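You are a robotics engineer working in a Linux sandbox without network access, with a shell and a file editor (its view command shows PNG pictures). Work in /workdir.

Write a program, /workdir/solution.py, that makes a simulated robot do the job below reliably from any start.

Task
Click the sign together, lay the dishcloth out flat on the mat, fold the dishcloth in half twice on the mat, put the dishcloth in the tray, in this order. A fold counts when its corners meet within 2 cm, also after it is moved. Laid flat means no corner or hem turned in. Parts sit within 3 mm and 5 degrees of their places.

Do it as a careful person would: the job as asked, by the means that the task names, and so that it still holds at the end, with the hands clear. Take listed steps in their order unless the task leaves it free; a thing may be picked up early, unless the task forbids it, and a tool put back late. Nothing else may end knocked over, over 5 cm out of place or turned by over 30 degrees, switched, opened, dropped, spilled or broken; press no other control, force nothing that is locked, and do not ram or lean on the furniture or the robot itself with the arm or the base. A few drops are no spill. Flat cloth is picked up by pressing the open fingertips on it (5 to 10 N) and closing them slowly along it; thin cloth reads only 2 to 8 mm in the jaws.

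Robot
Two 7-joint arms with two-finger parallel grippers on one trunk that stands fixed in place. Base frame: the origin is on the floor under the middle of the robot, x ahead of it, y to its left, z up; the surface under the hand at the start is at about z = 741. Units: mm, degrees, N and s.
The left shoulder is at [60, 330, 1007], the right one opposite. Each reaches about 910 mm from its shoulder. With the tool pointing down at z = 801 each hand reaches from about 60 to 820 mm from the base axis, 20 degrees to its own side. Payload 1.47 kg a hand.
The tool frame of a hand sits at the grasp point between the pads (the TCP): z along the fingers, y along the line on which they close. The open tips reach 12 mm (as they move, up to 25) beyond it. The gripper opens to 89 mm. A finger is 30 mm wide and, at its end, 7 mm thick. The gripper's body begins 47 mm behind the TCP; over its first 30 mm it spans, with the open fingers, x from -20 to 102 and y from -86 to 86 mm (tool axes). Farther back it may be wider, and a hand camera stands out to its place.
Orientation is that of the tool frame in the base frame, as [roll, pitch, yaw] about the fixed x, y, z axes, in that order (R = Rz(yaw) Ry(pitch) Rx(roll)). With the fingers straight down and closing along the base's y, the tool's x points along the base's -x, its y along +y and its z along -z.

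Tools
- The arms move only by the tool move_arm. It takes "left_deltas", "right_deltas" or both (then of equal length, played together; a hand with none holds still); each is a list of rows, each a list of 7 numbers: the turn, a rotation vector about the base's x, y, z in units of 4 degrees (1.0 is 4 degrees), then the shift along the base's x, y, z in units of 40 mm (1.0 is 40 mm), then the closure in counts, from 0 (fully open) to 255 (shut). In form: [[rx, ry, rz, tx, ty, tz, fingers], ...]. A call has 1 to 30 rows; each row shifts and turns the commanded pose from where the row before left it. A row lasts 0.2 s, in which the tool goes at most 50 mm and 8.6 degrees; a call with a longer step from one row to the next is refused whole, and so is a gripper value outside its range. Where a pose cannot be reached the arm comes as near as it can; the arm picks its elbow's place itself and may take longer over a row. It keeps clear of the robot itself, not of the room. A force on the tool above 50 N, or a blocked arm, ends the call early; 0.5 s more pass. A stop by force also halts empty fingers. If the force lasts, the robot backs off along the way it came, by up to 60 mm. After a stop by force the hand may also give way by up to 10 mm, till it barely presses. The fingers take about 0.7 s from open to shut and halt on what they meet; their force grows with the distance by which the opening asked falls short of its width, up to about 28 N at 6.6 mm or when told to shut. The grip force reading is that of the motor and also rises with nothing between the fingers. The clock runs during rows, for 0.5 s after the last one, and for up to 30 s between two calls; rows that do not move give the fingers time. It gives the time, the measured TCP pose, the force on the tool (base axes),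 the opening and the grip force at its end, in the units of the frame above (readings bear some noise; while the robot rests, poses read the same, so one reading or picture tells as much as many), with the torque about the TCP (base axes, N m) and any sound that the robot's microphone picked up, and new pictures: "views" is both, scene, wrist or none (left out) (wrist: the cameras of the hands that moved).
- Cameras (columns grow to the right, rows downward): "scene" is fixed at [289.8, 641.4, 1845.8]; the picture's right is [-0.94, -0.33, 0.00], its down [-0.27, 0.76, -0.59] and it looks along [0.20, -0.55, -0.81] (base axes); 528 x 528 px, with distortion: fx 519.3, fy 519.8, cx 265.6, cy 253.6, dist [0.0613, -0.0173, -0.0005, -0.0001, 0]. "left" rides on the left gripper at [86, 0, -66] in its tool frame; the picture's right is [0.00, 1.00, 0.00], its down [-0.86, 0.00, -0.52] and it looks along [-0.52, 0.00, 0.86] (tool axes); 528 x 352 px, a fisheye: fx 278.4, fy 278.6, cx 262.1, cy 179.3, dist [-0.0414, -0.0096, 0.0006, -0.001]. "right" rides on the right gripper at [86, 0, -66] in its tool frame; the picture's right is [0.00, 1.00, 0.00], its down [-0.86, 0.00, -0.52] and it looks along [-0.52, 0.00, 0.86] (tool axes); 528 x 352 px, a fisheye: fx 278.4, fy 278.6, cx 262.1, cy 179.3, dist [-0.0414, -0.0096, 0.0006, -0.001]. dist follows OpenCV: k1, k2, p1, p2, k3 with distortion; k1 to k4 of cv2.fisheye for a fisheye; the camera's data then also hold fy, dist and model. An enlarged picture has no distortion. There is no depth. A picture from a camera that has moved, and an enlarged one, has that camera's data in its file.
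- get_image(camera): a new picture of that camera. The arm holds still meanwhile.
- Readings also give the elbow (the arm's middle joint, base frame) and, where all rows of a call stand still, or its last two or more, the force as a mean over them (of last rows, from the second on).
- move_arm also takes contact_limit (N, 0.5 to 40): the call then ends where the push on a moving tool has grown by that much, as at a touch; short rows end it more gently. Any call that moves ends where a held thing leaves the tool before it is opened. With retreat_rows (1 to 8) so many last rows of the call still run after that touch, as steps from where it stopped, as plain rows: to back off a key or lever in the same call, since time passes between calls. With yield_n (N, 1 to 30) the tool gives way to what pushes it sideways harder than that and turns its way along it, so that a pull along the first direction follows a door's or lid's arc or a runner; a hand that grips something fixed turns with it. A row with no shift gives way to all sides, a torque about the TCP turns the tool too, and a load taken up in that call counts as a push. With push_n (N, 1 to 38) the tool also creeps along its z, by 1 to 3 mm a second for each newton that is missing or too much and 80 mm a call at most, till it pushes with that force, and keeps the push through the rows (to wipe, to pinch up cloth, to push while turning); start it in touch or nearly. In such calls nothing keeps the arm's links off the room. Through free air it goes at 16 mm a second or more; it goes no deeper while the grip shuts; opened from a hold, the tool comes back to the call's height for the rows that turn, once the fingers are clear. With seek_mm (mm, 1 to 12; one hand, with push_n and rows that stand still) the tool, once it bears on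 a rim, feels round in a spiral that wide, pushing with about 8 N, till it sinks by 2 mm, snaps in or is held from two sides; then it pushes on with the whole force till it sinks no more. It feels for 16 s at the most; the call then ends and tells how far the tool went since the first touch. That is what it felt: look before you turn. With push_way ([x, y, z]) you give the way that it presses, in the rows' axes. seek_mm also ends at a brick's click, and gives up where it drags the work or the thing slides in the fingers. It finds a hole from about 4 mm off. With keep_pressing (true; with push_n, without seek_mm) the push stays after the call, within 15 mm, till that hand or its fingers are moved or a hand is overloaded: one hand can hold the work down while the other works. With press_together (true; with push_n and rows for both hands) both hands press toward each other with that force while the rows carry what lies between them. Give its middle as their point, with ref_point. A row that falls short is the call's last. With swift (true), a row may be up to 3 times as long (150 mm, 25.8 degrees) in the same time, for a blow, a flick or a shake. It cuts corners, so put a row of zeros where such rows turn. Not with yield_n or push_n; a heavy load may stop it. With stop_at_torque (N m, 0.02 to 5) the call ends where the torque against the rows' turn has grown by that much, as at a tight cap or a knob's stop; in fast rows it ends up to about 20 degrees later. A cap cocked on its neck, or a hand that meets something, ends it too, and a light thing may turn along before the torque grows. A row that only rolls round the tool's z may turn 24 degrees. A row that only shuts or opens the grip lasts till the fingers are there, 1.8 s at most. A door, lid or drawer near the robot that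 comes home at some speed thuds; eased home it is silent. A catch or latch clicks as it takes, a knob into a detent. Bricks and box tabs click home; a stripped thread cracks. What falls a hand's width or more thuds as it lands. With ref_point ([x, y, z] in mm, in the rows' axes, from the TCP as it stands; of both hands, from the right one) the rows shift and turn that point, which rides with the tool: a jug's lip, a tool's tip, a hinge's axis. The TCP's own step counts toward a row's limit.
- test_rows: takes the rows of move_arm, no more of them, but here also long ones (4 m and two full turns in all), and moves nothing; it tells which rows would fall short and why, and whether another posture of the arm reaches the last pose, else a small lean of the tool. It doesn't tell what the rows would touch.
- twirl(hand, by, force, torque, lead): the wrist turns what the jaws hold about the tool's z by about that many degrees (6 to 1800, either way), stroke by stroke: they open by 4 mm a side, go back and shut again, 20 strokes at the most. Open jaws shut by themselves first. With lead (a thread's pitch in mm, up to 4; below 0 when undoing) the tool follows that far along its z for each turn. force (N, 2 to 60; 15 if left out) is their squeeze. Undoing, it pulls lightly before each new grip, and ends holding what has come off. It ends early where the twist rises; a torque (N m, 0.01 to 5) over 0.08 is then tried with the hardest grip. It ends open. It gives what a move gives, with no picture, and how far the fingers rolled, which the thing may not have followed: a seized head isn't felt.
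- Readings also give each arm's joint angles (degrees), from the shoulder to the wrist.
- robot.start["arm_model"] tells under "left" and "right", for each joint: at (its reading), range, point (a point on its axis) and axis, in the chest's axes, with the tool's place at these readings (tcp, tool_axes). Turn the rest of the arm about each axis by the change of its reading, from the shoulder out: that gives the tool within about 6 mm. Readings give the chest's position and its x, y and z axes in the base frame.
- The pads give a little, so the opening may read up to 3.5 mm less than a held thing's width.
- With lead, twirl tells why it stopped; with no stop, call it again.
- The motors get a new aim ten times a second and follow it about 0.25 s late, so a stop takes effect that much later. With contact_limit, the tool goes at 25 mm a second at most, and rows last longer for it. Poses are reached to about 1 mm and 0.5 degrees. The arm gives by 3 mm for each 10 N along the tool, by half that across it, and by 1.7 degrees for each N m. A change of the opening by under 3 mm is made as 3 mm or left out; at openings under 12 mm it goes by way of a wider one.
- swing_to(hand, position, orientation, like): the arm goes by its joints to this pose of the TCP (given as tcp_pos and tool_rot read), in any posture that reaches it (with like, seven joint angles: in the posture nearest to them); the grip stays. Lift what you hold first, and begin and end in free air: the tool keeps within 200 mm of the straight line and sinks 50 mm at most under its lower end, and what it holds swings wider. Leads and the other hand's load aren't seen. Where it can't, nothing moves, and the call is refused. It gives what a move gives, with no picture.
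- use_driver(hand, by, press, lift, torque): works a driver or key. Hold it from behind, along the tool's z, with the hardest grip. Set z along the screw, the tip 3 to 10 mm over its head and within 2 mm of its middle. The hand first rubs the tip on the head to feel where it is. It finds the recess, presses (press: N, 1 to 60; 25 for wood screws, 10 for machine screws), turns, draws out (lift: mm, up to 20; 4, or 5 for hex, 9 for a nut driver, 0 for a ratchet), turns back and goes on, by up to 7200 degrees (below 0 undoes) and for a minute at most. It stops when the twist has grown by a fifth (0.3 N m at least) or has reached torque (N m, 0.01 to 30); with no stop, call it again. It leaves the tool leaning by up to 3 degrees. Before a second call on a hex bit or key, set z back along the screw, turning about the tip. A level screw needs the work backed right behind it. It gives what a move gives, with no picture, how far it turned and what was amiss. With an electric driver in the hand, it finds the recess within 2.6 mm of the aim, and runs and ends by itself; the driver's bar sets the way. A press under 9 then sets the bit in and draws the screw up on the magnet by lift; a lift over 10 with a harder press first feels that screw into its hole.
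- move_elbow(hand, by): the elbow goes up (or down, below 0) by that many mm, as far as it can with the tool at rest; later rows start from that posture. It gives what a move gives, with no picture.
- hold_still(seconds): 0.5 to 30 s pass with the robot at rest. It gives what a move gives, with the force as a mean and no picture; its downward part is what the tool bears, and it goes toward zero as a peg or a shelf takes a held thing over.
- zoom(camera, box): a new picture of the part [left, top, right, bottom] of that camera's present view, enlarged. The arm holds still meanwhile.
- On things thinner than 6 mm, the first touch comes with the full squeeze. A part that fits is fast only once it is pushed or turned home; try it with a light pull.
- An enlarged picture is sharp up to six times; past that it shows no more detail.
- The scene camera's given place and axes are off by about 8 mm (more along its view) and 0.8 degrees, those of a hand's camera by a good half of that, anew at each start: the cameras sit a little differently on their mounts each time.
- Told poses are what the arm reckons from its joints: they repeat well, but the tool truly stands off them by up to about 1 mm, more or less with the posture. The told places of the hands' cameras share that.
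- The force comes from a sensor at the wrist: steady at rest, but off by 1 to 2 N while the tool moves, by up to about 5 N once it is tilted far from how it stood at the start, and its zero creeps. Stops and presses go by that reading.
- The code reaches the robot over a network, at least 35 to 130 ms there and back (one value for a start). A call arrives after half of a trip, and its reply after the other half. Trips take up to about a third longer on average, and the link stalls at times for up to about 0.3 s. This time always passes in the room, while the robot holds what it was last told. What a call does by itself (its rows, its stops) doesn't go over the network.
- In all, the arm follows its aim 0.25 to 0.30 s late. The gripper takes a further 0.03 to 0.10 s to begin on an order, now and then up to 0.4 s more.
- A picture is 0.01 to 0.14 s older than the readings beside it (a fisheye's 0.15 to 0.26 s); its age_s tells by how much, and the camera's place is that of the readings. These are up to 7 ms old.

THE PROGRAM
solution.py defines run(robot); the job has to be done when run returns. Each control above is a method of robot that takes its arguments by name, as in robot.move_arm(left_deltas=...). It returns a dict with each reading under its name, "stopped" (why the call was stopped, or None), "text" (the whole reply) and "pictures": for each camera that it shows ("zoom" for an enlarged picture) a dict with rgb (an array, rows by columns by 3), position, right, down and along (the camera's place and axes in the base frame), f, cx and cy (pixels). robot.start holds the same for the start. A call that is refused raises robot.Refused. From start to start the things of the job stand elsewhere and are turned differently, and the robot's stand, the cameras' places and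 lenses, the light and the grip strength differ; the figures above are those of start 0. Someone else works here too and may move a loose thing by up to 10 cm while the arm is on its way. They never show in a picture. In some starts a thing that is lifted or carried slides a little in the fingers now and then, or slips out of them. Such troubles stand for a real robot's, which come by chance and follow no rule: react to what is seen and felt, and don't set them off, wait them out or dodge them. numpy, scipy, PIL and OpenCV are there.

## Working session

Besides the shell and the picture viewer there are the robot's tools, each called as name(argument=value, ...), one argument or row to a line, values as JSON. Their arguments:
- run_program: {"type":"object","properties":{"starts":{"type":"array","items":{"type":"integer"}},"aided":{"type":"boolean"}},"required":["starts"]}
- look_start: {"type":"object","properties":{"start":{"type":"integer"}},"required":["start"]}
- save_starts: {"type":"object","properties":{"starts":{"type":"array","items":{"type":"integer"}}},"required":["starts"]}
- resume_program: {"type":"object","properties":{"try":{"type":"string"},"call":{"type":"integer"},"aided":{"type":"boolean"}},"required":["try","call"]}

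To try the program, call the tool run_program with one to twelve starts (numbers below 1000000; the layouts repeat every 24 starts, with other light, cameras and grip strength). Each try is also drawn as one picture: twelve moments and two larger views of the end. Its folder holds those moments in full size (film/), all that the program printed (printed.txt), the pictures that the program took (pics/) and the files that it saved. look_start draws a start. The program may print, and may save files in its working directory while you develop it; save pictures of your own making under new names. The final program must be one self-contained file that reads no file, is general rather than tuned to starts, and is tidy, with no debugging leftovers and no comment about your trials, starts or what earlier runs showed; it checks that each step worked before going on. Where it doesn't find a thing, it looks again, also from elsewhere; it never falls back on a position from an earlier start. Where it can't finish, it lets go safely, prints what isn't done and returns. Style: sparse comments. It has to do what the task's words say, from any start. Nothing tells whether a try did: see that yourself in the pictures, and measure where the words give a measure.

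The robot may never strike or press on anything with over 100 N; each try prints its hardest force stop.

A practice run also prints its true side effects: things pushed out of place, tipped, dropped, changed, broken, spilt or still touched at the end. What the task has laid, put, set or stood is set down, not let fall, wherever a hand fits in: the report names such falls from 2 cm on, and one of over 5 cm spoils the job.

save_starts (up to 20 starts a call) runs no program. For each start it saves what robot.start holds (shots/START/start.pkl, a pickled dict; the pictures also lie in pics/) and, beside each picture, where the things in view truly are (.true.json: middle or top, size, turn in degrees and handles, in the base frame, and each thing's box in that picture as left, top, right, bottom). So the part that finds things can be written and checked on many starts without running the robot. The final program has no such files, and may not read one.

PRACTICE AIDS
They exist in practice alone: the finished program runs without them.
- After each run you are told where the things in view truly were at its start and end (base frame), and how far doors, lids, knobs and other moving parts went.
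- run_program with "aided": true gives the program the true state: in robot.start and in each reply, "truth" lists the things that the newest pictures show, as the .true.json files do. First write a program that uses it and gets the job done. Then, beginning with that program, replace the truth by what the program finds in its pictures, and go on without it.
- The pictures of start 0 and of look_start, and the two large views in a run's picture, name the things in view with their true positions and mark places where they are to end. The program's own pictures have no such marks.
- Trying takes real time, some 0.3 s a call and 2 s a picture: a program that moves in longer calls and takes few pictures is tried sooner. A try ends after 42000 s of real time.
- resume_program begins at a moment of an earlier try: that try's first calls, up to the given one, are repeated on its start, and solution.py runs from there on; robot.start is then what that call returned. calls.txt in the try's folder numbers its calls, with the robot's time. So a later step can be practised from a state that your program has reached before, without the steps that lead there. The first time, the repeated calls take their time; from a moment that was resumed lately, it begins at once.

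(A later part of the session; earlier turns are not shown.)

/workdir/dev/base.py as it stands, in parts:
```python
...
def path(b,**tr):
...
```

```bash
cd /workdir; for s in 72 77 80; do echo == $s; grep -E "SPREAD|^#[0-9]+ (s|c|top|down|open|brushed|scoop) " runs/198_start$s/printed.txt | cut -c1-120; done; cat tmp/pool.py; python3 tmp/pool.py 2>&1 | tail -40
```

```text
== 72
== 77
== 80
import glob,re,numpy as np,sys
rows=[]
for d in sorted(glob.glob('/workdir/runs/1[5-9]*_start*')):
    run=int(d.split('/')[-1][:3])
    if run<154: continue
    try: L=[l.split()[1:] for l in open(d+'/log.txt')]; src=open(d+'/solution.py').read()
    except OSError: continue
    g=lambda k:[w for w in L if w and w[0]==k]
    cfg=eval(re.search(r"CFG=(dict\(.*\))",src)[1])
    if g('CFG'): cfg.update(eval('dict(%s)'%''.join(g('CFG')[0][1:])))
    if cfg.get('ps',0) or cfg.get('a',70)!=70: continue
    d1=cfg['d1'] if "CFG['d1']" in src else 17
    Q=[w for w in g('quarter') if 'SPREAD' in w]; T=[w for w in g('tray') if 'SPREAD' in w]
    if len(Q)<2 or not T: continue
    it=[i for i,w in enumerate(L) if w and w[0]=='top'][-1]
    sc=[(float(w[1]),float(w[2])) for w in L[:it] if w and w[0]=='scoop']; sp=[(float(w[1]),float(w[2])) for w in L[it:] if w and w[0]=='scoop']
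    over=8*(sc[-1][1]<4.55 and 'overrun' in src)
    if g('overrun'): over=float(g('overrun')[-1][1])
    rows.append(dict(n=d.split('/')[-1].replace('start',''),d1=d1+over,nf=len(sc),w=sc[-1],sp=sp,hand=g('far')[-1][1][0],pull=int(g('top')[-1][1]),Q0=np.array(eval(Q[0][-3])),Q1=np.array(eval(Q[1][-3])),q=int(Q[1][-1]),T=np.array(eval(T[-1][-3])),t=int(T[-1][-1]),dx=cfg['dx']))
if __name__=='__main__':
  print(len(rows))
  for lo,hi in ((0,4.55),(4.55,5.3),(5.3,5.8),(5.8,6.3),(6.3,7),(7,8.5),(8.5,30)):
    R=[r for r in rows if lo<=r['w'][1]<hi and r['nf']==1]
    if R:
        v=np.array([[r['Q1'][1,1]+r['d1']-11,r['Q1'][2,1]+r['d1']-11] for r in R]); print(lo,hi,len(R),'C2v,C3v @11',v.mean(0).round(1),v.std(0).round(1),'T',sorted(r['t'] for r in R)[-8:],'retry',sum(len(r['sp'])>1 for r in R))
  for r in rows:
    if r['w'][1]>7.4 or len(r['sp'])>1 or r['t']>20: print(r['n'],r['d1'],r['nf'],r['w'],r['hand'],r['pull'],r['sp'],r['Q0'][1:].tolist(),r['Q1'][1:].tolist(),r['T'].tolist(),r['t'])
  for d1 in sorted({r['d1'] for r in rows}):
    R=[r for r in rows if r['d1']==d1 and 4.55<r['w'][1]<8.5 and r['nf']==1]
    if R: print(d1,len(R),np.mean([r['Q1'][1:].ravel() for r in R],0).round(1),np.std([r['Q1'][1:].ravel() for r in R],0).round(1))
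  for lo,hi in ((-20,-3),(-3,0),(0,3),(3,6),(6,9),(9,30)):
    R=[r for r in rows if lo<=r['Q1'][1,1]<hi]; print('C2v',lo,hi,sorted(r['t'] for r in R))
8.5 30 4 C2v,C3v @11 [12.8  9.2] [4.5 8.6] T [22, 44, 48, 76] retry 1
155_148 17 1 (7.9, 5.2) r 4 [(3.6, 3.2)] [[4, 2, 1], [9, 11, 4]] [[4, 3, 0], [0, 5, 4]] [[-2, -2, -3], [-1, -58, 10], [-7, -64, -4]] 65
155_156 17 1 (6.7, 5.9) r 8 [(7.6, 3.9)] [[-2, 7, 1], [2, 10, 12]] [[-3, 8, 1], [-9, 3, 10]] [[-1, -9, -2], [-7, 5, 1], [-13, 3, 11]] 21
156_94 17 2 (6.2, 4.3) r 0 [(8.6, 3.9)] [[17, 15, -1], [21, 19, 10]] [[17, 15, 0], [20, 18, 8]] [[3, -4, -2], [2, 20, 0], [1, 15, 9]] 24
158_170 17 1 (8.4, 7.6) r 59 [(6.1, 3.2)] [[10, -2, 1], [13, -4, 12]] [[8, -2, 1], [1, -6, 8]] [[-1, -4, -7], [9, -2, 0], [-4, -7, -1]] 14
158_179 17 2 (7.6, 3.6) l 0 [(5.6, 3.6)] [[-5, 16, 5], [-3, -21, 3]] [[-4, 17, 0], [-3, -20, 4]] [[-2, -7, -5], [-9, 7, 17], [-19, 2, 7]] 27
159_76 17 1 (7.6, 6.9) r 0 [(2.3, 2.0), (3.6, 3.3)] [[-7, 0, 1], [-3, 1, 10]] [[-7, 0, 1], [-5, 0, 9]] [[-3, -6, -1], [-12, 2, 5], [-42, -29, -1]] 51
159_77 17 1 (6.8, 4.8) r 0 [(3.7, 3.1)] [[3, 1, 2], [3, -5, 11]] [[3, 1, 2], [1, -6, 10]] [[-2, -2, -5], [1, -1, 1], [-16, -8, -9]] 21
159_79 17 1 (8.4, 6.9) r 26 [(6.3, 3.9)] [[8, 4, 2], [12, 2, 14]] [[7, 3, 2], [-2, -2, 9]] [[-4, -2, -4], [8, 1, 2], [-11, -5, -4]] 21
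160_204 17 1 (10.1, 9.7) r 11 [(3.6, 3.1)] [[-2, 0, 14], [-5, -4, 15]] [[0, 2, 8], [-6, -3, 7]] [[-3, -4, -9], [12, 0, 7], [1, -5, 6]] 22
162_76 8 1 (9.2, 9.2) r 3 [(7.9, 7.6)] [[0, 16, 0], [8, 13, 4]] [[1, 16, 0], [1, 9, 3]] [[-2, -5, -1], [-10, 8, 9], [-42, -22, 0]] 48
162_77 8 1 (7.5, 6.5) r 0 [(5.4, 2.7)] [[1, -1, 2], [7, 7, 8]] [[1, -1, 2], [0, 2, 8]] [[-3, -2, -6], [0, -6, -6], [-16, -9, -11]] 21
164_82 11 1 (10.5, 10.5) r 0 [(10.5, 7.5)] [[-5, 9, 1], [-5, 10, 5]] [[-5, 10, 1], [-11, 4, 5]] [[-4, -8, -10], [-14, 5, 9], [-41, -14, -7]] 44
164_91 11 1 (6.8, 6.5) l 52 [(3.0, 3.0)] [[6, 4, 1], [9, -3, 13]] [[7, 3, 1], [9, -3, 9]] [[30, -1, -5], [8, -4, -1], [3, -8, 0]] 30
167_72 9 1 (8.8, 7.1) r 0 [(6.5, 2.7)] [[0, -5, 2], [3, -7, 11]] [[1, -5, 2], [3, -7, 10]] [[15, -2, -5], [0, -5, -3], [-11, -10, -10]] 28
167_95 9 1 (5.9, 5.6) r 3 [(6.8, 2.8)] [[2, 7, 1], [8, 14, 8]] [[1, 6, 2], [-4, 3, 8]] [[-3, -6, -11], [-4, 5, 10], [-17, -1, 0]] 23
168_89 9 1 (10.8, 10.5) l 1 [(2.5, 2.5), (2.5, 2.5), (9.3, 6.5)] [[-1, 21, -2], [7, 24, 6]] [[-2, 22, -1], [6, 26, 6]] [[-2, -7, -7], [1, 15, 29], [-50, -31, -4]] 76
180_247 10 1 (8.9, 8.4) r 35 [(3.6, 3.1)] [[1, -2, 1], [12, -9, 16]] [[0, -3, 1], [11, -8, 9]] [[-2, -4, -5], [-3, -2, 1], [0, -4, 3]] 8
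180_250 10 1 (7.5, 4.8) r 0 [(6.5, 3.5)] [[1, 13, 0], [21, 35, 3]] [[0, 12, 0], [11, 26, 6]] [[-4, -8, -1], [-7, -2, 1], [3, 21, 14]] 33
181_249 10 1 (8.8, 6.4) r 3 [(6.8, 2.4), (3.5, 3.5)] [[2, 0, 2], [9, 13, 9]] [[3, 1, 2], [-1, 5, 8]] [[-2, -3, -5], [5, 0, 1], [-2, 2, 5]] 11
187_253 10 1 (7.6, 5.9) r 33 [(4.0, 3.6)] [[3, 6, 1], [7, 11, 11]] [[3, 5, 1], [0, 4, 11]] [[-3, -5, -4], [9, 0, 2], [11, 3, 10]] 21
187_259 18 1 (8.7, 3.5) l 56 [(7.2, 3.2)] [[37, 8, 7], [41, -15, 17]] [[36, 7, 7], [40, -15, 16]] [[37, 0, -4], [33, 4, 3], [29, -12, 7]] 37
187_261 10 1 (7.9, 6.5) r 0 [(3.1, 3.1)] [[3, 0, 2], [11, 7, 13]] [[3, 0, 2], [3, 1, 12]] [[-3, -4, -7], [8, 1, 1], [12, 3, 9]] 23
196_271 10 1 (7.9, 6.5) r 36 [(4.3, 4.1)] [[2, 7, 1], [6, 12, 11]] [[2, 8, 1], [-5, 5, 11]] [[-3, -3, -5], [5, 2, 4], [8, 6, 10]] 21
196_274 10 1 (7.4, 6.2) r 3 [(6.2, 2.0), (5.9, 2.7)] [[-2, 2, 2], [3, 8, 8]] [[-1, 2, 1], [-4, 3, 7]] [[-4, -6, -10], [2, -2, 1], [-16, -13, -6]] 23
198_72 10 1 (7.5, 6.8) r 21 [(8.5, 4.1)] [[2, -1, 2], [5, 4, 10]] [[2, -2, 2], [-2, 0, 10]] [[12, -1, -3], [6, -3, 0], [-14, -11, -9]] 29
198_77 10 1 (6.5, 4.8) r 17 [(6.8, 3.7)] [[-2, -1, 1], [5, 1, 9]] [[-1, -1, 1], [0, -2, 8]] [[-2, -5, -6], [-1, -3, 0], [-17, -16, -5]] 24
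198_80 10 1 (8.0, 6.4) r 20 [(6.8, 2.4), (3.2, 2.4), (4.4, 4.0)] [[-1, 2, 2], [3, 1, 10]] [[-2, 2, 2], [-2, -2, 10]] [[1, -4, -4], [-6, -10, -1], [-17, -18, 1]] 25
198_82 10 1 (8.4, 6.0) r 21 [(4.5, 3.6)] [[-1, 3, 2], [6, 9, 12]] [[-1, 3, 2], [-3, 1, 11]] [[-3, -4, -8], [4, 1, 1], [12, 3, 10]] 24
8 1 [ 1. -1.  2.  0.  2.  8.] [0. 0. 0. 0. 0. 0.]
9 8 [ 2.6  4.6  1.  -0.4  2.6  8. ] [2.  4.1 0.7 2.9 4.2 2.8]
10 46 [1.5 3.3 1.2 1.1 2.6 9. ] [2.5 3.3 0.8 3.7 4.6 2. ]
11 27 [2.9 3.4 1.  2.1 2.  8.8] [2.4 2.2 0.8 3.8 2.8 1.9]
17 75 [ 3.5 -0.3  1.5  4.2 -0.4  9. ] [3.5 3.1 0.7 4.6 3.5 1.7]
C2v -20 -3 [7, 8, 9, 10, 11, 12, 13, 13, 18, 20, 28]
C2v -3 0 [7, 8, 8, 8, 8, 8, 9, 9, 9, 9, 10, 10, 10, 10, 10, 11, 11, 11, 12, 12, 12, 12, 13, 14, 14, 15, 16, 16, 19, 20, 21, 24, 29]
C2v 0 3 [7, 8, 8, 8, 8, 8, 8, 9, 9, 9, 9, 10, 10, 10, 10, 10, 11, 11, 11, 11, 11, 11, 11, 11, 12, 12, 12, 12, 13, 13, 13, 13, 14, 14, 14, 14, 14, 14, 15, 15, 15, 16, 17, 17, 17, 18, 21, 22, 23, 23, 25, 51]
C2v 3 6 [6, 7, 9, 9, 9, 9, 10, 10, 11, 11, 11, 11, 11, 11, 11, 12, 12, 12, 12, 12, 13, 13, 13, 13, 13, 14, 14, 14, 14, 14, 14, 15, 15, 15, 16, 18, 18, 18, 18, 21, 21, 24, 30, 65]
C2v 6 9 [9, 10, 10, 11, 11, 12, 13, 14, 16, 17, 17, 17, 19, 19, 21, 21, 23, 37]
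C2v 9 30 [11, 13, 13, 15, 24, 27, 33, 44, 48, 76]
```

```bash
cd /workdir; cat > tmp/p2.py <<'E'
import sys; sys.path.insert(0,'/workdir/tmp')
from pool import *
import glob
for r in rows:
    run,st=r['n'].split('_')
    L=[l.split()[1:] for l in open('/workdir/runs/%s_start%s/log.txt'%(run,st))]
    T=[w for w in L if w and w[0]=='tray' and 'SPREAD' in w]
    r['T0']=np.array(eval(T[0][-3])); r['t0']=int(T[0][-1]); r['nT']=len(T)
    w=[w for w in L if w and w[0]=='way']; r['way']=' '.join(w[-1][1:]) if w else ''
R=[r for r in rows if len(r['sp'])==1 and r['q']<=16]
print(len(R))
for lo,hi in ((0,3.3),(3.3,3.8),(3.8,5),(5,6.5),(6.5,7.5),(7.5,20)):
    S=[r for r in R if lo<=r['sp'][0][0]<hi]
    print('first',lo,hi,len(S),sorted(r['t0'] for r in S)[-10:],sorted(int((r['T0']-r['Q1'])[2,0]) for r in S)[:10])
for lo,hi in ((0,2.9),(2.9,3.15),(3.15,3.5),(3.5,3.8),(3.8,4.2),(4.2,20)):
    S=[r for r in R if lo<=r['sp'][0][1]<hi]
    print('second',lo,hi,len(S),sorted(r['t0'] for r in S)[-10:],sorted(int((r['T0']-r['Q1'])[2,0]) for r in S)[:10])
for lo,hi in ((-30,-4),(-4,-2),(-2,0),(0,2),(2,5),(5,30)):
    S=[r for r in R if lo<=r['Q1'][2,0]<hi]
    print('c3u',lo,hi,len(S),sorted(r['t0'] for r in S)[-10:],sorted(int((r['T0']-r['Q1'])[2,0]) for r in S)[:10])
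for lo,hi in ((-30,-4),(-4,-1),(-1,2),(2,5),(5,30)):
    S=[r for r in R if lo<=r['Q1'][2,1]<hi]
    print('c3v',lo,hi,len(S),sorted(r['t0'] for r in S)[-10:],sorted(int((r['T0']-r['Q1'])[2,0]) for r in S)[:10])
print('with stroke')
for r in rows:
    if r['nT']>1: print(r['n'],r['t0'],r['t'],end=' | ')
E
python3 tmp/p2.py; cat runs/198_start77/log.txt | cut -c1-150 | tail -22
```

```text
145
first 0 3.3 30 [13, 14, 15, 16, 16, 16, 17, 17, 17, 19] [-25, -19, -12, -11, -10, -9, -8, -8, -8, -7]
first 3.3 3.8 35 [15, 15, 15, 15, 18, 19, 20, 21, 22, 65] [-24, -17, -14, -12, -10, -9, -7, -7, -7, -5]
first 3.8 5 46 [17, 17, 17, 17, 18, 18, 18, 19, 19, 20] [-10, -10, -9, -8, -7, -6, -6, -5, -5, -5]
first 5 6.5 13 [10, 11, 12, 14, 14, 14, 15, 17, 21, 21] [-16, -13, -9, -9, -7, -5, -4, -4, -3, -2]
first 6.5 7.5 18 [12, 12, 14, 15, 18, 19, 20, 23, 23, 26] [-18, -16, -15, -13, -13, -9, -7, -7, -7, -6]
first 7.5 20 3 [10, 12, 44] [-30, -7, -3]
second 0 2.9 12 [10, 10, 13, 13, 14, 15, 16, 16, 21, 23] [-25, -19, -16, -13, -10, -10, -8, -7, -5, -4]
second 2.9 3.15 27 [15, 15, 16, 17, 17, 17, 19, 20, 21, 22] [-24, -17, -13, -12, -10, -9, -9, -8, -7, -7]
second 3.15 3.5 41 [14, 14, 15, 15, 15, 15, 17, 19, 20, 65] [-14, -12, -11, -9, -9, -8, -7, -7, -7, -7]
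second 3.5 3.8 37 [15, 16, 17, 18, 18, 18, 19, 20, 23, 26] [-18, -15, -9, -7, -5, -4, -4, -4, -4, -3]
second 3.8 4.2 24 [14, 14, 16, 17, 17, 17, 18, 19, 19, 21] [-13, -9, -8, -6, -5, -5, -5, -4, -3, -3]
second 4.2 20 4 [8, 11, 18, 44] [-30, -16, -10, -4]
c3u -30 -4 5 [10, 13, 16, 22, 44] [-30, -4, -1, 2, 7]
c3u -4 -2 8 [11, 12, 13, 13, 14, 19, 20, 23] [-13, -12, -4, -1, -1, 2, 5, 6]
c3u -2 0 18 [12, 13, 14, 14, 14, 15, 15, 17, 18, 21] [-9, -9, -9, -5, -4, -4, -3, -3, -3, -3]
c3u 0 2 38 [17, 17, 18, 18, 19, 21, 21, 23, 26, 65] [-18, -17, -16, -15, -10, -9, -7, -7, -6, -6]
c3u 2 5 38 [13, 14, 15, 15, 15, 17, 18, 19, 19, 20] [-10, -8, -7, -7, -6, -6, -5, -5, -5, -5]
c3u 5 30 38 [16, 16, 16, 17, 17, 17, 17, 18, 19, 20] [-25, -24, -19, -16, -14, -13, -13, -12, -11, -10]
c3v -30 -4 10 [9, 9, 9, 10, 10, 11, 12, 14, 20, 21] [-24, -17, -13, -11, -10, -9, -7, -5, -5, -3]
c3v -4 -1 22 [13, 14, 15, 16, 16, 17, 19, 21, 22, 26] [-25, -18, -14, -13, -9, -8, -8, -7, -7, -7]
c3v -1 2 54 [15, 16, 17, 17, 17, 19, 19, 19, 20, 20] [-19, -12, -10, -9, -9, -8, -7, -7, -7, -7]
c3v 2 5 33 [15, 15, 16, 17, 17, 17, 18, 21, 23, 44] [-30, -16, -16, -13, -10, -10, -9, -8, -5, -5]
c3v 5 30 26 [15, 16, 17, 18, 18, 18, 18, 19, 23, 65] [-15, -12, -9, -7, -5, -4, -4, -4, -3, -3]
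with stroke
176_72 15 15 | 176_73 10 12 | 176_74 15 11 | 176_76 23 18 | 176_77 10 9 | 176_78 12 11 | 176_79 17 16 | 176_80 14 13 | 176_82 15 13 | 176_85 15 14 | 176_89 10 11 | 176_90 15 13 | 180_241 11 9 | 180_243 12 15 | 180_244 18 16 | 180_245 18 17 | 180_246 17 17 | 180_247 10 8 | 180_248 20 14 | 180_249 11 13 | 180_250 34 33 | 180_251 8 12 | 180_252 17 15 | 181_242 14 14 | 181_249 16 11 | 181_250 10 10 | 187_253 16 21 | 187_254 14 14 | 187_255 7 11 | 187_256 15 15 | 187_257 15 13 | 187_258 12 14 | 187_259 38 37 | 187_260 13 9 | 187_261 19 23 | 187_262 17 10 | 187_263 11 12 | 187_264 15 12 | 196_268 13 10 | 196_271 16 21 | 196_274 22 23 | 196_277 15 12 | 196_278 16 14 | 196_279 9 8 | 196_280 11 9 | 196_281 13 11 | 196_282 13 13 | 196_283 11 10 | 196_290 14 10 | 198_72 28 29 | 198_76 14 11 | 198_77 26 24 | 198_80 27 25 | 198_82 20 24 | 198_86 15 17 | 198_89 13 11 | 198_94 17 15 | 198_95 19 14 | #85 brushed [[0,-5,-2],[-2,-1,1],[3,5,6]] y187
#94 tray sure 0.88 [ 524. -488.  740.] 9.5
#104 quarter [[35,182,1],[34,187,3],[36,186,4],[29,187,12]]
#104 quarter m0.96 a1.01 yaw 104 [[0,-5,-2],[-2,-1,1],[5,1,9]] SPREAD 13
#127 quarter [[35,183,1],[35,187,3],[36,186,4],[35,185,11]]
#127 quarter m0.95 a1.01 yaw 104 [[1,-4,-2],[-1,-1,1],[0,-2,8]] SPREAD 10
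#127 way 16.8 [-0.03  0.21 -0.98] heading -81
#132 miss -8.5 roll 4.87 [462.4 -57.9 767.4] [-2.6 -1.9 10.6]
#133 miss -1.0 roll 4.45 [462.3 -57.5 767.2] [-2.6 -2.6 10.5]
#135 scoop 6.8 3.7
#136 s [[0,-5,-2],[-2,-6,1],[-3,-10,8]] y194
#140 c [[-2,-5,-6],[-1,-5,0],[-17,-20,1]] y-328
#151 tray sure 0.67 [ 524. -488.  740.] 9.5
#152 tray [[115,-332,4],[112,-328,10],[114,-333,10],[133,-343,11]]
#152 tray m0.93 a1.02 yaw 100 [[-2,-4,-6],[-1,-5,0],[-18,-18,1]] SPREAD 26
#158 level [-12.]
#159 level [-9.]
#160 level [-8.]
#161 level [2.]
#170 tray sure 0.68 [ 524. -488.  740.] 9.5
#171 tray [[114,-328,10],[111,-324,16],[113,-327,16],[131,-336,11]]
#171 tray m0.93 a1.01 yaw 102 [[-2,-5,-6],[-1,-3,0],[-17,-16,-5]] SPREAD 24
```

```bash
cd /workdir; cat > tmp/p3.py <<'E'
import sys; sys.path.insert(0,'/workdir/tmp')
from pool import *
out=[]
for r in rows:
    run,st=r['n'].split('_')
    L=[l.split()[1:] for l in open('/workdir/runs/%s_start%s/log.txt'%(run,st))]
    T=[w for w in L if w and w[0]=='tray' and 'SPREAD' in w]
    S=[w for w in L if w and w[0]=='s']
    if not S or r['q']>17: continue
    r['S']=np.array(eval(S[-1][1]))
    r['T0']=np.array(eval(T[0][-3])); r['t0']=int(T[0][-1])
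    Q=[w for w in L if w and w[0]=='quarter' and 'SPREAD' in w]
    w=[w for w in L if w and w[0]=='way'][-1]
    r['hd']=int(w[-1])+180; r['yaw']=int(Q[1][4]); r['tyaw']=int(T[0][4]); r['lean']=np.degrees(np.arccos(-float(w[-3].strip('[]'))))
    r['tw']=r['T0'][2,0]-r['T0'][1,0]; r['lay']=int(st)%24
    out.append(r)
out.sort(key=lambda r:r['tw'])
for r in out[:30]: print(r['n'],'L%d'%r['lay'],r['hand'],r['pull'],r['sp'],'yaw',r['yaw'],r['hd'],r['tyaw'],'lean %.0f'%r['lean'],r['Q0'][1:,:2].tolist(),r['Q1'][1:,:2].tolist(),r['S'][1:,:2].tolist(),r['T0'][1:].tolist(),r['t0'])
from collections import defaultdict
D=defaultdict(list)
for r in out: D[r['lay']].append(r)
for k in sorted(D): print(k,''.join(sorted({r['hand'] for r in D[k]})),'yaw %.0f hd %.0f'%(np.mean([r['yaw'] for r in D[k]]),np.mean([r['hd'] for r in D[k]])),[int(r['tw']) for r in D[k]])
F={'Q0u':lambda r:r['Q0'][2,0]-r['Q0'][1,0],'Q1u':lambda r:r['Q1'][2,0]-r['Q1'][1,0],'Q1v':lambda r:r['Q1'][2,1]-r['Q1'][1,1],'Su':lambda r:r['S'][2,0]-r['S'][1,0],'Sv':lambda r:r['S'][2,1]-r['S'][1,1],'dv':lambda r:r['S'][2,1]-r['Q1'][2,1],'w0':lambda r:r['sp'][-1][0],'w1':lambda r:r['sp'][-1][1],'tw':lambda r:r['hd']-r['yaw'],'yaw':lambda r:r['yaw'],'hand':lambda r:r['hand']=='r','pull':lambda r:r['pull'],'c2u':lambda r:r['Q1'][1,0],'c2v':lambda r:r['Q1'][1,1],'lean':lambda r:r['lean'],'n':lambda r:len(r['sp'])}
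y=np.array([r['tw']<-9 for r in out]); print(y.mean(),len(y))
for k,f in F.items():
    x=np.array([f(r) for r in out],float); print(k,'%.2f'%np.corrcoef(x,y)[0,1],'%.1f %.1f sd %.1f'%(x[y].mean(),x[~y].mean(),x.std()))
E
python3 tmp/p3.py
```

```text
162_76 L4 r 3 [(7.9, 7.6)] yaw 90 87 80 lean 11 [[0, 16], [8, 13]] [[1, 16], [1, 9]] [[-1, 15], [-22, -13]] [[-10, 8, 9], [-42, -22, 0]] 48
159_76 L4 r 0 [(2.3, 2.0), (3.6, 3.3)] yaw 96 87 86 lean 11 [[-7, 0], [-3, 1]] [[-7, 0], [-5, 0]] [[-7, 1], [-28, -22]] [[-12, 2, 5], [-42, -29, -1]] 51
164_82 L10 r 0 [(10.5, 7.5)] yaw 96 92 84 lean 11 [[-5, 9], [-5, 10]] [[-5, 10], [-11, 4]] [[-5, 10], [-25, -12]] [[-14, 5, 9], [-41, -14, -7]] 44
159_79 L7 r 26 [(6.3, 3.9)] yaw 96 94 92 lean 11 [[8, 4], [12, 2]] [[7, 3], [-2, -2]] [[7, 3], [-4, -4]] [[8, 1, 2], [-11, -5, -4]] 21
196_274 L10 r 3 [(6.2, 2.0), (5.9, 2.7)] yaw 95 93 90 lean 11 [[-2, 2], [3, 8]] [[-1, 2], [-4, 3]] [[-1, 0], [-18, -14]] [[3, -3, 2], [-16, -14, -1]] 22
159_72 L0 r 0 [(3.7, 3.1)] yaw 102 99 102 lean 11 [[9, -7], [12, -7]] [[9, -6], [12, -6]] [[9, -7], [9, -9]] [[5, -4, -3], [-12, -12, -11]] 20
159_77 L5 r 0 [(3.7, 3.1)] yaw 102 99 102 lean 11 [[3, 1], [3, -5]] [[3, 1], [1, -6]] [[2, -1], [-1, -8]] [[1, -1, 1], [-16, -8, -9]] 21
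176_76 L4 r 2 [(6.9, 3.6)] yaw 90 87 90 lean 11 [[1, 3], [8, 11]] [[1, 3], [0, 6]] [[0, 1], [-8, -6]] [[2, -4, 2], [-15, -17, 5]] 23
198_77 L5 r 17 [(6.8, 3.7)] yaw 104 99 100 lean 11 [[-2, -1], [5, 1]] [[-1, -1], [0, -2]] [[-2, -6], [-3, -10]] [[-1, -5, 0], [-18, -18, 1]] 26
162_77 L5 r 0 [(5.4, 2.7)] yaw 104 99 100 lean 11 [[1, -1], [7, 7]] [[1, -1], [0, 2]] [[1, -5], [-4, -7]] [[0, -6, -6], [-16, -9, -11]] 21
156_86 L14 r 0 [(3.1, 2.8)] yaw 100 96 39 lean 11 [[5, -2], [11, -4]] [[4, -2], [9, -3]] [[4, -2], [6, -6]] [[-1, -5, 2], [-16, -1, 3]] 16
159_75 L3 r 24 [(6.9, 4.0)] yaw 96 93 90 lean 11 [[10, -2], [13, -2]] [[9, -2], [11, -2]] [[9, -3], [7, -11]] [[12, 0, -1], [-2, -10, -9]] 19
158_170 L2 r 59 [(6.1, 3.2)] yaw 100 96 90 lean 11 [[10, -2], [13, -4]] [[8, -2], [1, -6]] [[9, -3], [1, -9]] [[9, -2, 0], [-4, -7, -1]] 14
162_72 L0 r 0 [(3.1, 2.7)] yaw 105 99 102 lean 11 [[9, 5], [16, 2]] [[9, 5], [12, 1]] [[8, 1], [5, -7]] [[6, -2, 1], [-7, -11, -4]] 16
167_95 L23 r 3 [(6.8, 2.8)] yaw 88 85 82 lean 11 [[2, 7], [8, 14]] [[1, 6], [-4, 3]] [[0, 5], [-13, -8]] [[-4, 5, 10], [-17, -1, 0]] 23
168_82 L10 r 0 [(3.3, 3.3)] yaw 96 92 96 lean 11 [[1, 6], [7, 14]] [[1, 6], [-4, 6]] [[1, 4], [-7, -1]] [[-4, 1, 2], [-16, -9, 4]] 19
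160_204 L12 r 11 [(3.6, 3.1)] yaw 86 89 90 lean 11 [[-2, 0], [-5, -4]] [[0, 2], [-6, -3]] [[1, -3], [-5, -8]] [[12, 0, 7], [1, -5, 6]] 22
187_254 L14 r 0 [(4.5, 2.8)] yaw 102 96 94 lean 11 [[1, 3], [8, 3]] [[1, 3], [2, 0]] [[2, -2], [0, -6]] [[3, -4, 2], [-8, -11, 3]] 14
156_77 L5 r 0 [(4.1, 3.1)] yaw 104 99 102 lean 11 [[1, -5], [7, 3]] [[1, -4], [0, -1]] [[1, -5], [-3, -8]] [[1, -4, -1], [-9, -9, -3]] 13
176_72 L0 r 0 [(3.7, 2.7)] yaw 105 99 102 lean 11 [[6, 6], [13, 4]] [[7, 5], [10, 1]] [[5, 0], [3, -8]] [[4, -1, 1], [-6, -11, 7]] 15
198_80 L8 r 20 [(6.8, 2.4), (3.2, 2.4), (4.4, 4.0)] yaw 98 92 90 lean 11 [[-1, 2], [3, 1]] [[-2, 2], [-2, -2]] [[-3, -5], [-11, -15]] [[-6, -11, 1], [-16, -21, 3]] 27
155_158 L14 r 0 [(3.6, 3.2)] yaw 102 96 100 lean 11 [[2, 3], [4, -4]] [[2, 3], [5, -2]] [[3, 2], [1, -5]] [[0, 1, 3], [-9, -4, 0]] 11
160_192 L0 r 0 [(6.3, 3.0)] yaw 102 99 107 lean 11 [[5, -5], [11, -11]] [[5, -6], [10, -11]] [[5, -6], [8, -13]] [[6, -1, -1], [-3, -6, -8]] 12
176_77 L5 r 0 [(3.7, 3.7)] yaw 102 99 102 lean 11 [[2, 0], [10, 8]] [[1, -1], [-5, 0]] [[1, -2], [-7, -5]] [[3, -3, 2], [-6, -5, 6]] 10
198_94 L22 r 19 [(4.3, 3.9)] yaw 95 92 90 lean 11 [[10, 2], [15, 2]] [[11, 2], [8, -2]] [[11, 2], [7, -4]] [[11, 0, -1], [2, -11, 8]] 17
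155_157 L13 r 14 [(4.5, 3.9)] yaw 104 96 98 lean 11 [[5, 4], [3, -1]] [[6, 6], [2, -1]] [[5, 4], [0, -3]] [[6, 1, 2], [-2, -6, 4]] 11
156_79 L7 r 26 [(6.9, 3.3)] yaw 96 94 95 lean 11 [[4, 0], [9, -7]] [[4, -1], [5, -8]] [[4, -2], [3, -8]] [[4, 0, 1], [-4, -4, 0]] 9
156_82 L10 r 0 [(3.9, 3.6)] yaw 96 92 92 lean 11 [[5, 3], [9, 6]] [[4, 3], [2, 2]] [[4, 1], [0, -2]] [[7, 0, 2], [-1, -4, -2]] 12
156_85 L13 r 17 [(3.2, 3.2)] yaw 102 96 100 lean 11 [[5, 1], [9, -4]] [[5, 0], [7, -5]] [[5, 0], [6, -5]] [[4, 1, 4], [-4, -2, -2]] 11
160_182 L14 r 0 [(3.3, 3.3)] yaw 101 96 96 lean 11 [[3, -3], [9, 5]] [[3, -3], [2, 1]] [[3, -4], [2, -3]] [[3, -3, 0], [-5, -7, -2]] 10
0 r yaw 104 hd 99 [-17, -13, -10, -9, -7, -6, -4]
1 l yaw 94 hd 89 [-4, -3, -3, -1]
2 r yaw 101 hd 96 [-13, -7, -6, -5, -5, -4, -3, -2]
3 r yaw 96 hd 93 [-14, -6, -4, -3, -3, -3, -2]
4 r yaw 91 hd 87 [-32, -30, -17, -8, -7, -7, -7, -6, -5, -3, -1, -1, 4]
5 r yaw 104 hd 99 [-17, -17, -16, -10, -9, -8, -5, -3, 0]
6 l yaw 95 hd 90 [-3, -3, -2, -2, 0, 0, 1]
7 r yaw 96 hd 94 [-19, -8, -8, -5, -5, -2, 4]
8 r yaw 98 hd 92 [-10, -8, -7, -6, -5, -5, -3, -2, -2, -1, 0]
9 r yaw 99 hd 95 [-8, -7, -7]
10 r yaw 96 hd 92 [-27, -19, -12, -8, -7, -7, -5, -2, -2, -2]
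11 l yaw 99 hd 96 [-2, -2]
12 r yaw 90 hd 88 [-11, -8, -7, -6, -3, -3]
13 r yaw 101 hd 96 [-8, -8, -6, -6, -6, -6, -5, -4, -3, -2, -2]
14 r yaw 101 hd 96 [-15, -11, -9, -8, -5, -5, -2, -2]
15 l yaw 90 hd 86 [-3, -3, -1]
16 r yaw 98 hd 95 [-6, -3, -3, -2]
17 l yaw 91 hd 86 [-8, -4, -4, -2, -2, -2, -1]
18 l yaw 98 hd 92 [-6, -2, -2, 0]
19 l yaw 90 hd 87 [-5, -2, -2]
20 r yaw 93 hd 90 [-6, -3, -2]
21 r yaw 98 hd 94 [-7, -6]
22 r yaw 96 hd 92 [-9, -5, -5, -5, 0]
23 r yaw 89 hd 85 [-13, -8, -7, -7, -6, -5, -5, -5, -4, -3, -2]
0.13548387096774195 155
Q0u -0.15 4.6 5.6 sd 2.4
Q1u -0.11 -1.2 -0.2 sd 3.2
Q1v -0.14 -2.1 -0.6 sd 3.6
Su -0.49 -7.7 -1.5 sd 4.4
Sv -0.48 -9.0 -3.0 sd 4.3
dv -0.51 -9.2 -4.1 sd 3.5
w0 0.23 5.3 4.3 sd 1.4
w1 0.07 3.6 3.5 sd 0.7
tw 0.09 -4.0 -4.4 sd 1.7
yaw 0.12 97.9 96.1 sd 4.8
hand 0.19 1.0 0.8 sd 0.4
pull -0.07 8.0 11.3 sd 16.2
c2u -0.05 2.2 2.6 sd 2.8
c2v 0.04 2.2 1.8 sd 3.8
lean nan 11.5 11.5 sd 0.0
n 0.30 1.2 1.0 sd 0.2
numpy/lib/_function_base_impl.py:3065: RuntimeWarning: invalid value encountered in divide
  c /= stddev[:, None]
numpy/lib/_function_base_impl.py:3066: RuntimeWarning: invalid value encountered in divide
  c /= stddev[None, :]
```

```bash
cd /workdir; ls runs/198_start77 | head -20; sed -n 128,141p runs/198_start77/calls.txt | cut -c1-250; cat >> tmp/p3.py <<'E'
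print()
for name,sel in (('l',lambda r:r['hand']=='l'),('l pull<6',lambda r:r['hand']=='l' and r['pull']<6),('r pull<6',lambda r:r['hand']=='r' and r['pull']<6),('r pull>=6',lambda r:r['hand']=='r' and r['pull']>=6)):
    S=[r for r in out if sel(r) and len(r['sp'])==1 and r['t0']<30]
    print('@',name,len(S),'w',np.median([r['w'] for r in S],0),'sp',np.mean([r['sp'][0] for r in S],0).round(1),'d1 %.0f'%np.mean([r['d1'] for r in S]))
    for k in ('Q0','Q1','S','T0'): print('@  ',k,np.mean([r[k] for r in S],0).round(1).tolist(),np.std([r[k][2] for r in S],0).round(1))
for lay in sorted(D):
    S=[r for r in D[lay] if len(r['sp'])==1 and r['t0']<30]
    print('@',lay,S[0]['hand'],'pull %.0f'%np.mean([r['pull'] for r in S]),np.mean([r['sp'][0] for r in S],0).round(1),*[np.mean([(r[k][2]-r[k][1])[:2] for r in S],0).round(0) for k in ('Q0','Q1','S','T0')],'c2',np.mean([r['Q1'][1,:2] for r in S],0).round(0))
E
python3 tmp/p3.py 2>/dev/null | grep ^@
```

```text
calls.txt
film
film.png
log.txt
pics
printed.txt
solution.py
state.pkl
128 235.0 s move_arm
129 236.9 s swing_to
130 238.5 s move_arm
131 239.9 s move_arm
132 241.7 s move_arm
133 243.5 s move_arm
134 247.3 s move_arm
135 249.1 s move_arm
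136 249.1 s get_image
137 255.7 s move_arm
138 262.5 s move_arm
139 263.5 s move_arm
140 263.6 s get_image
141 266.6 s move_arm
@ l 30 w [8.  6.4] sp [4.7 3.3] d1 13
@   Q0 [[-0.1, -4.2, -1.4], [1.6, 2.7, 1.8], [6.7, 1.6, 11.5]] [2.4 4.3 2.7]
@   Q1 [[-0.1, -4.1, -1.4], [1.8, 2.7, 1.3], [3.6, 0.0, 9.1]] [2.8 2.8 1.4]
@   S [[-0.4, -4.2, -1.3], [1.2, -0.0, 1.5], [2.3, -3.9, 9.3]] [2.6 2.2 1.4]
@   T0 [[-1.5, -4.0, -3.6], [2.0, -1.7, 1.3], [-0.4, -3.6, 6.2]] [2.4 2.8 3.9]
@ l pull<6 19 w [8.  6.5] sp [4.9 3.3] d1 13
@   Q0 [[-0.1, -4.2, -1.4], [1.4, 2.2, 1.7], [6.4, 0.3, 11.6]] [2.7 3.7 3.1]
@   Q1 [[0.0, -4.2, -1.4], [1.6, 2.2, 1.2], [3.9, -0.7, 8.8]] [2.6 2.4 1.4]
@   S [[-0.3, -4.2, -1.4], [1.1, -0.1, 1.4], [2.5, -4.2, 9.1]] [2.5 1.9 1.5]
@   T0 [[-1.4, -3.9, -3.9], [1.7, -1.9, 1.2], [-0.5, -4.2, 5.6]] [2.6 2.9 4. ]
@ r pull<6 69 w [7.9 6.3] sp [4.3 3.4] d1 14
@   Q0 [[0.1, -4.2, -1.3], [3.0, 0.7, 1.4], [8.4, 4.6, 9.4]] [3.  5.5 2.2]
@   Q1 [[0.1, -4.0, -1.4], [2.9, 0.8, 1.3], [2.8, 1.0, 8.3]] [4.3 3.6 2.2]
@   S [[-0.2, -4.0, -1.4], [2.5, -1.0, 1.3], [0.2, -4.1, 8.7]] [4.2 3.4 2.4]
@   T0 [[-1.7, -3.8, -4.9], [2.3, -2.3, 0.4], [-3.8, -5.2, 3.7]] [5.3 3.6 6. ]
@ r pull>=6 49 w [7.6 6.3] sp [4.3 3.6] d1 13
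@   Q0 [[-0.5, -3.9, -1.3], [3.1, 2.3, 1.6], [9.0, 5.7, 10.8]] [3.5 6.1 1.9]
@   Q1 [[-0.5, -3.9, -1.3], [3.1, 2.4, 1.4], [1.5, 1.3, 9.2]] [4.2 3.8 1.7]
@   S [[-0.9, -3.8, -1.3], [2.9, 1.0, 1.5], [0.3, -2.2, 9.7]] [4.1 3.8 1.6]
@   T0 [[-2.2, -3.8, -4.3], [4.1, -0.6, 1.4], [-1.6, -4.2, 6.5]] [4.4 4.1 5.3]
@ 0 r pull 0 [5.2 3. ] [ 6. -1.] [ 2. -3.] [-2. -6.] [-9. -7.] c2 [6. 1.]
@ 1 l pull 21 [5.3 3.3] [ 6. -1.] [ 1. -4.] [ 0. -4.] [-3. -3.] c2 [2. 3.]
@ 2 r pull 60 [4.4 3.7] [4. 2.] [-3. -2.] [-4. -4.] [-6. -3.] c2 [4. 3.]
@ 3 r pull 26 [4.1 3.7] [6. 7.] [-1.  2.] [-2. -1.] [-5. -1.] c2 [4. 0.]
@ 4 r pull 4 [4.8 3.7] [5. 6.] [-1.  2.] [-3. -1.] [-5. -2.] c2 [1. 3.]
@ 5 r pull 2 [4.5 3.5] [7. 6.] [-1.  2.] [-3. -2.] [-9. -3.] c2 [ 1. -1.]
@ 6 l pull 0 [5.5 3.5] [ 6. -1.] [ 3. -3.] [ 2. -4.] [-1. -2.] c2 [2. 1.]
@ 7 r pull 28 [4.5 3.5] [7. 1.] [-1. -2.] [-2. -5.] [-6. -4.] c2 [3. 2.]
@ 8 r pull 0 [4.3 3.4] [6. 6.] [-1.  0.] [-3. -2.] [-4. -2.] c2 [2. 1.]
@ 9 r pull 4 [4.4 3. ] [5. 4.] [-2. -1.] [-4. -4.] [-7. -3.] c2 [1. 0.]
@ 10 r pull 3 [4.1 3.5] [4. 3.] [-1. -1.] [-3. -3.] [-6. -4.] c2 [2. 4.]
@ 11 l pull 4 [3.8 3.6] [ 6. -4.] [ 2. -4.] [ 2. -4.] [-2. -6.] c2 [2. 6.]
@ 12 r pull 11 [4.3 3.4] [4. 3.] [-2. -1.] [-4. -4.] [-6. -5.] c2 [2. 2.]
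@ 13 r pull 19 [3.7 3.5] [6. 4.] [-2. -2.] [-3. -3.] [-5. -3.] c2 [4. 4.]
@ 14 r pull 3 [3.7 3.4] [6. 1.] [ 2. -1.] [-0. -3.] [-7. -4.] c2 [4. 2.]
@ 15 l pull 3 [4.4 3.4] [4. 0.] [ 2. -1.] [ 2. -2.] [-2.  0.] c2 [1. 0.]
@ 16 r pull 4 [4.3 3.4] [5. 0.] [-0. -2.] [-0. -4.] [-4. -2.] c2 [4. 1.]
@ 17 l pull 6 [4.1 3.2] [ 4. -2.] [ 0. -5.] [-0. -5.] [-3. -2.] c2 [1. 5.]
@ 18 l pull 0 [5.6 3.2] [ 5. -1.] [ 2. -2.] [ 2. -4.] [-2. -2.] c2 [0. 3.]
@ 19 l pull 51 [3.2 3.1] [4. 2.] [2. 1.] [ 1. -1.] [-3. -0.] c2 [4. 0.]
@ 20 r pull 1 [3.4 3.1] [5. 3.] [2. 1.] [-0. -3.] [-4. -1.] c2 [ 4. -1.]
@ 21 r pull 0 [3.2 3.2] [7. 8.] [-1.  3.] [-4. -2.] [-6. -4.] c2 [ 2. -2.]
@ 22 r pull 5 [4.6 3.8] [6. 4.] [-0.  0.] [-2. -4.] [-5. -4.] c2 [ 5. -0.]
@ 23 r pull 5 [4.3 3.5] [5. 5.] [-1.  1.] [-3. -3.] [-6. -3.] c2 [3. 0.]
```

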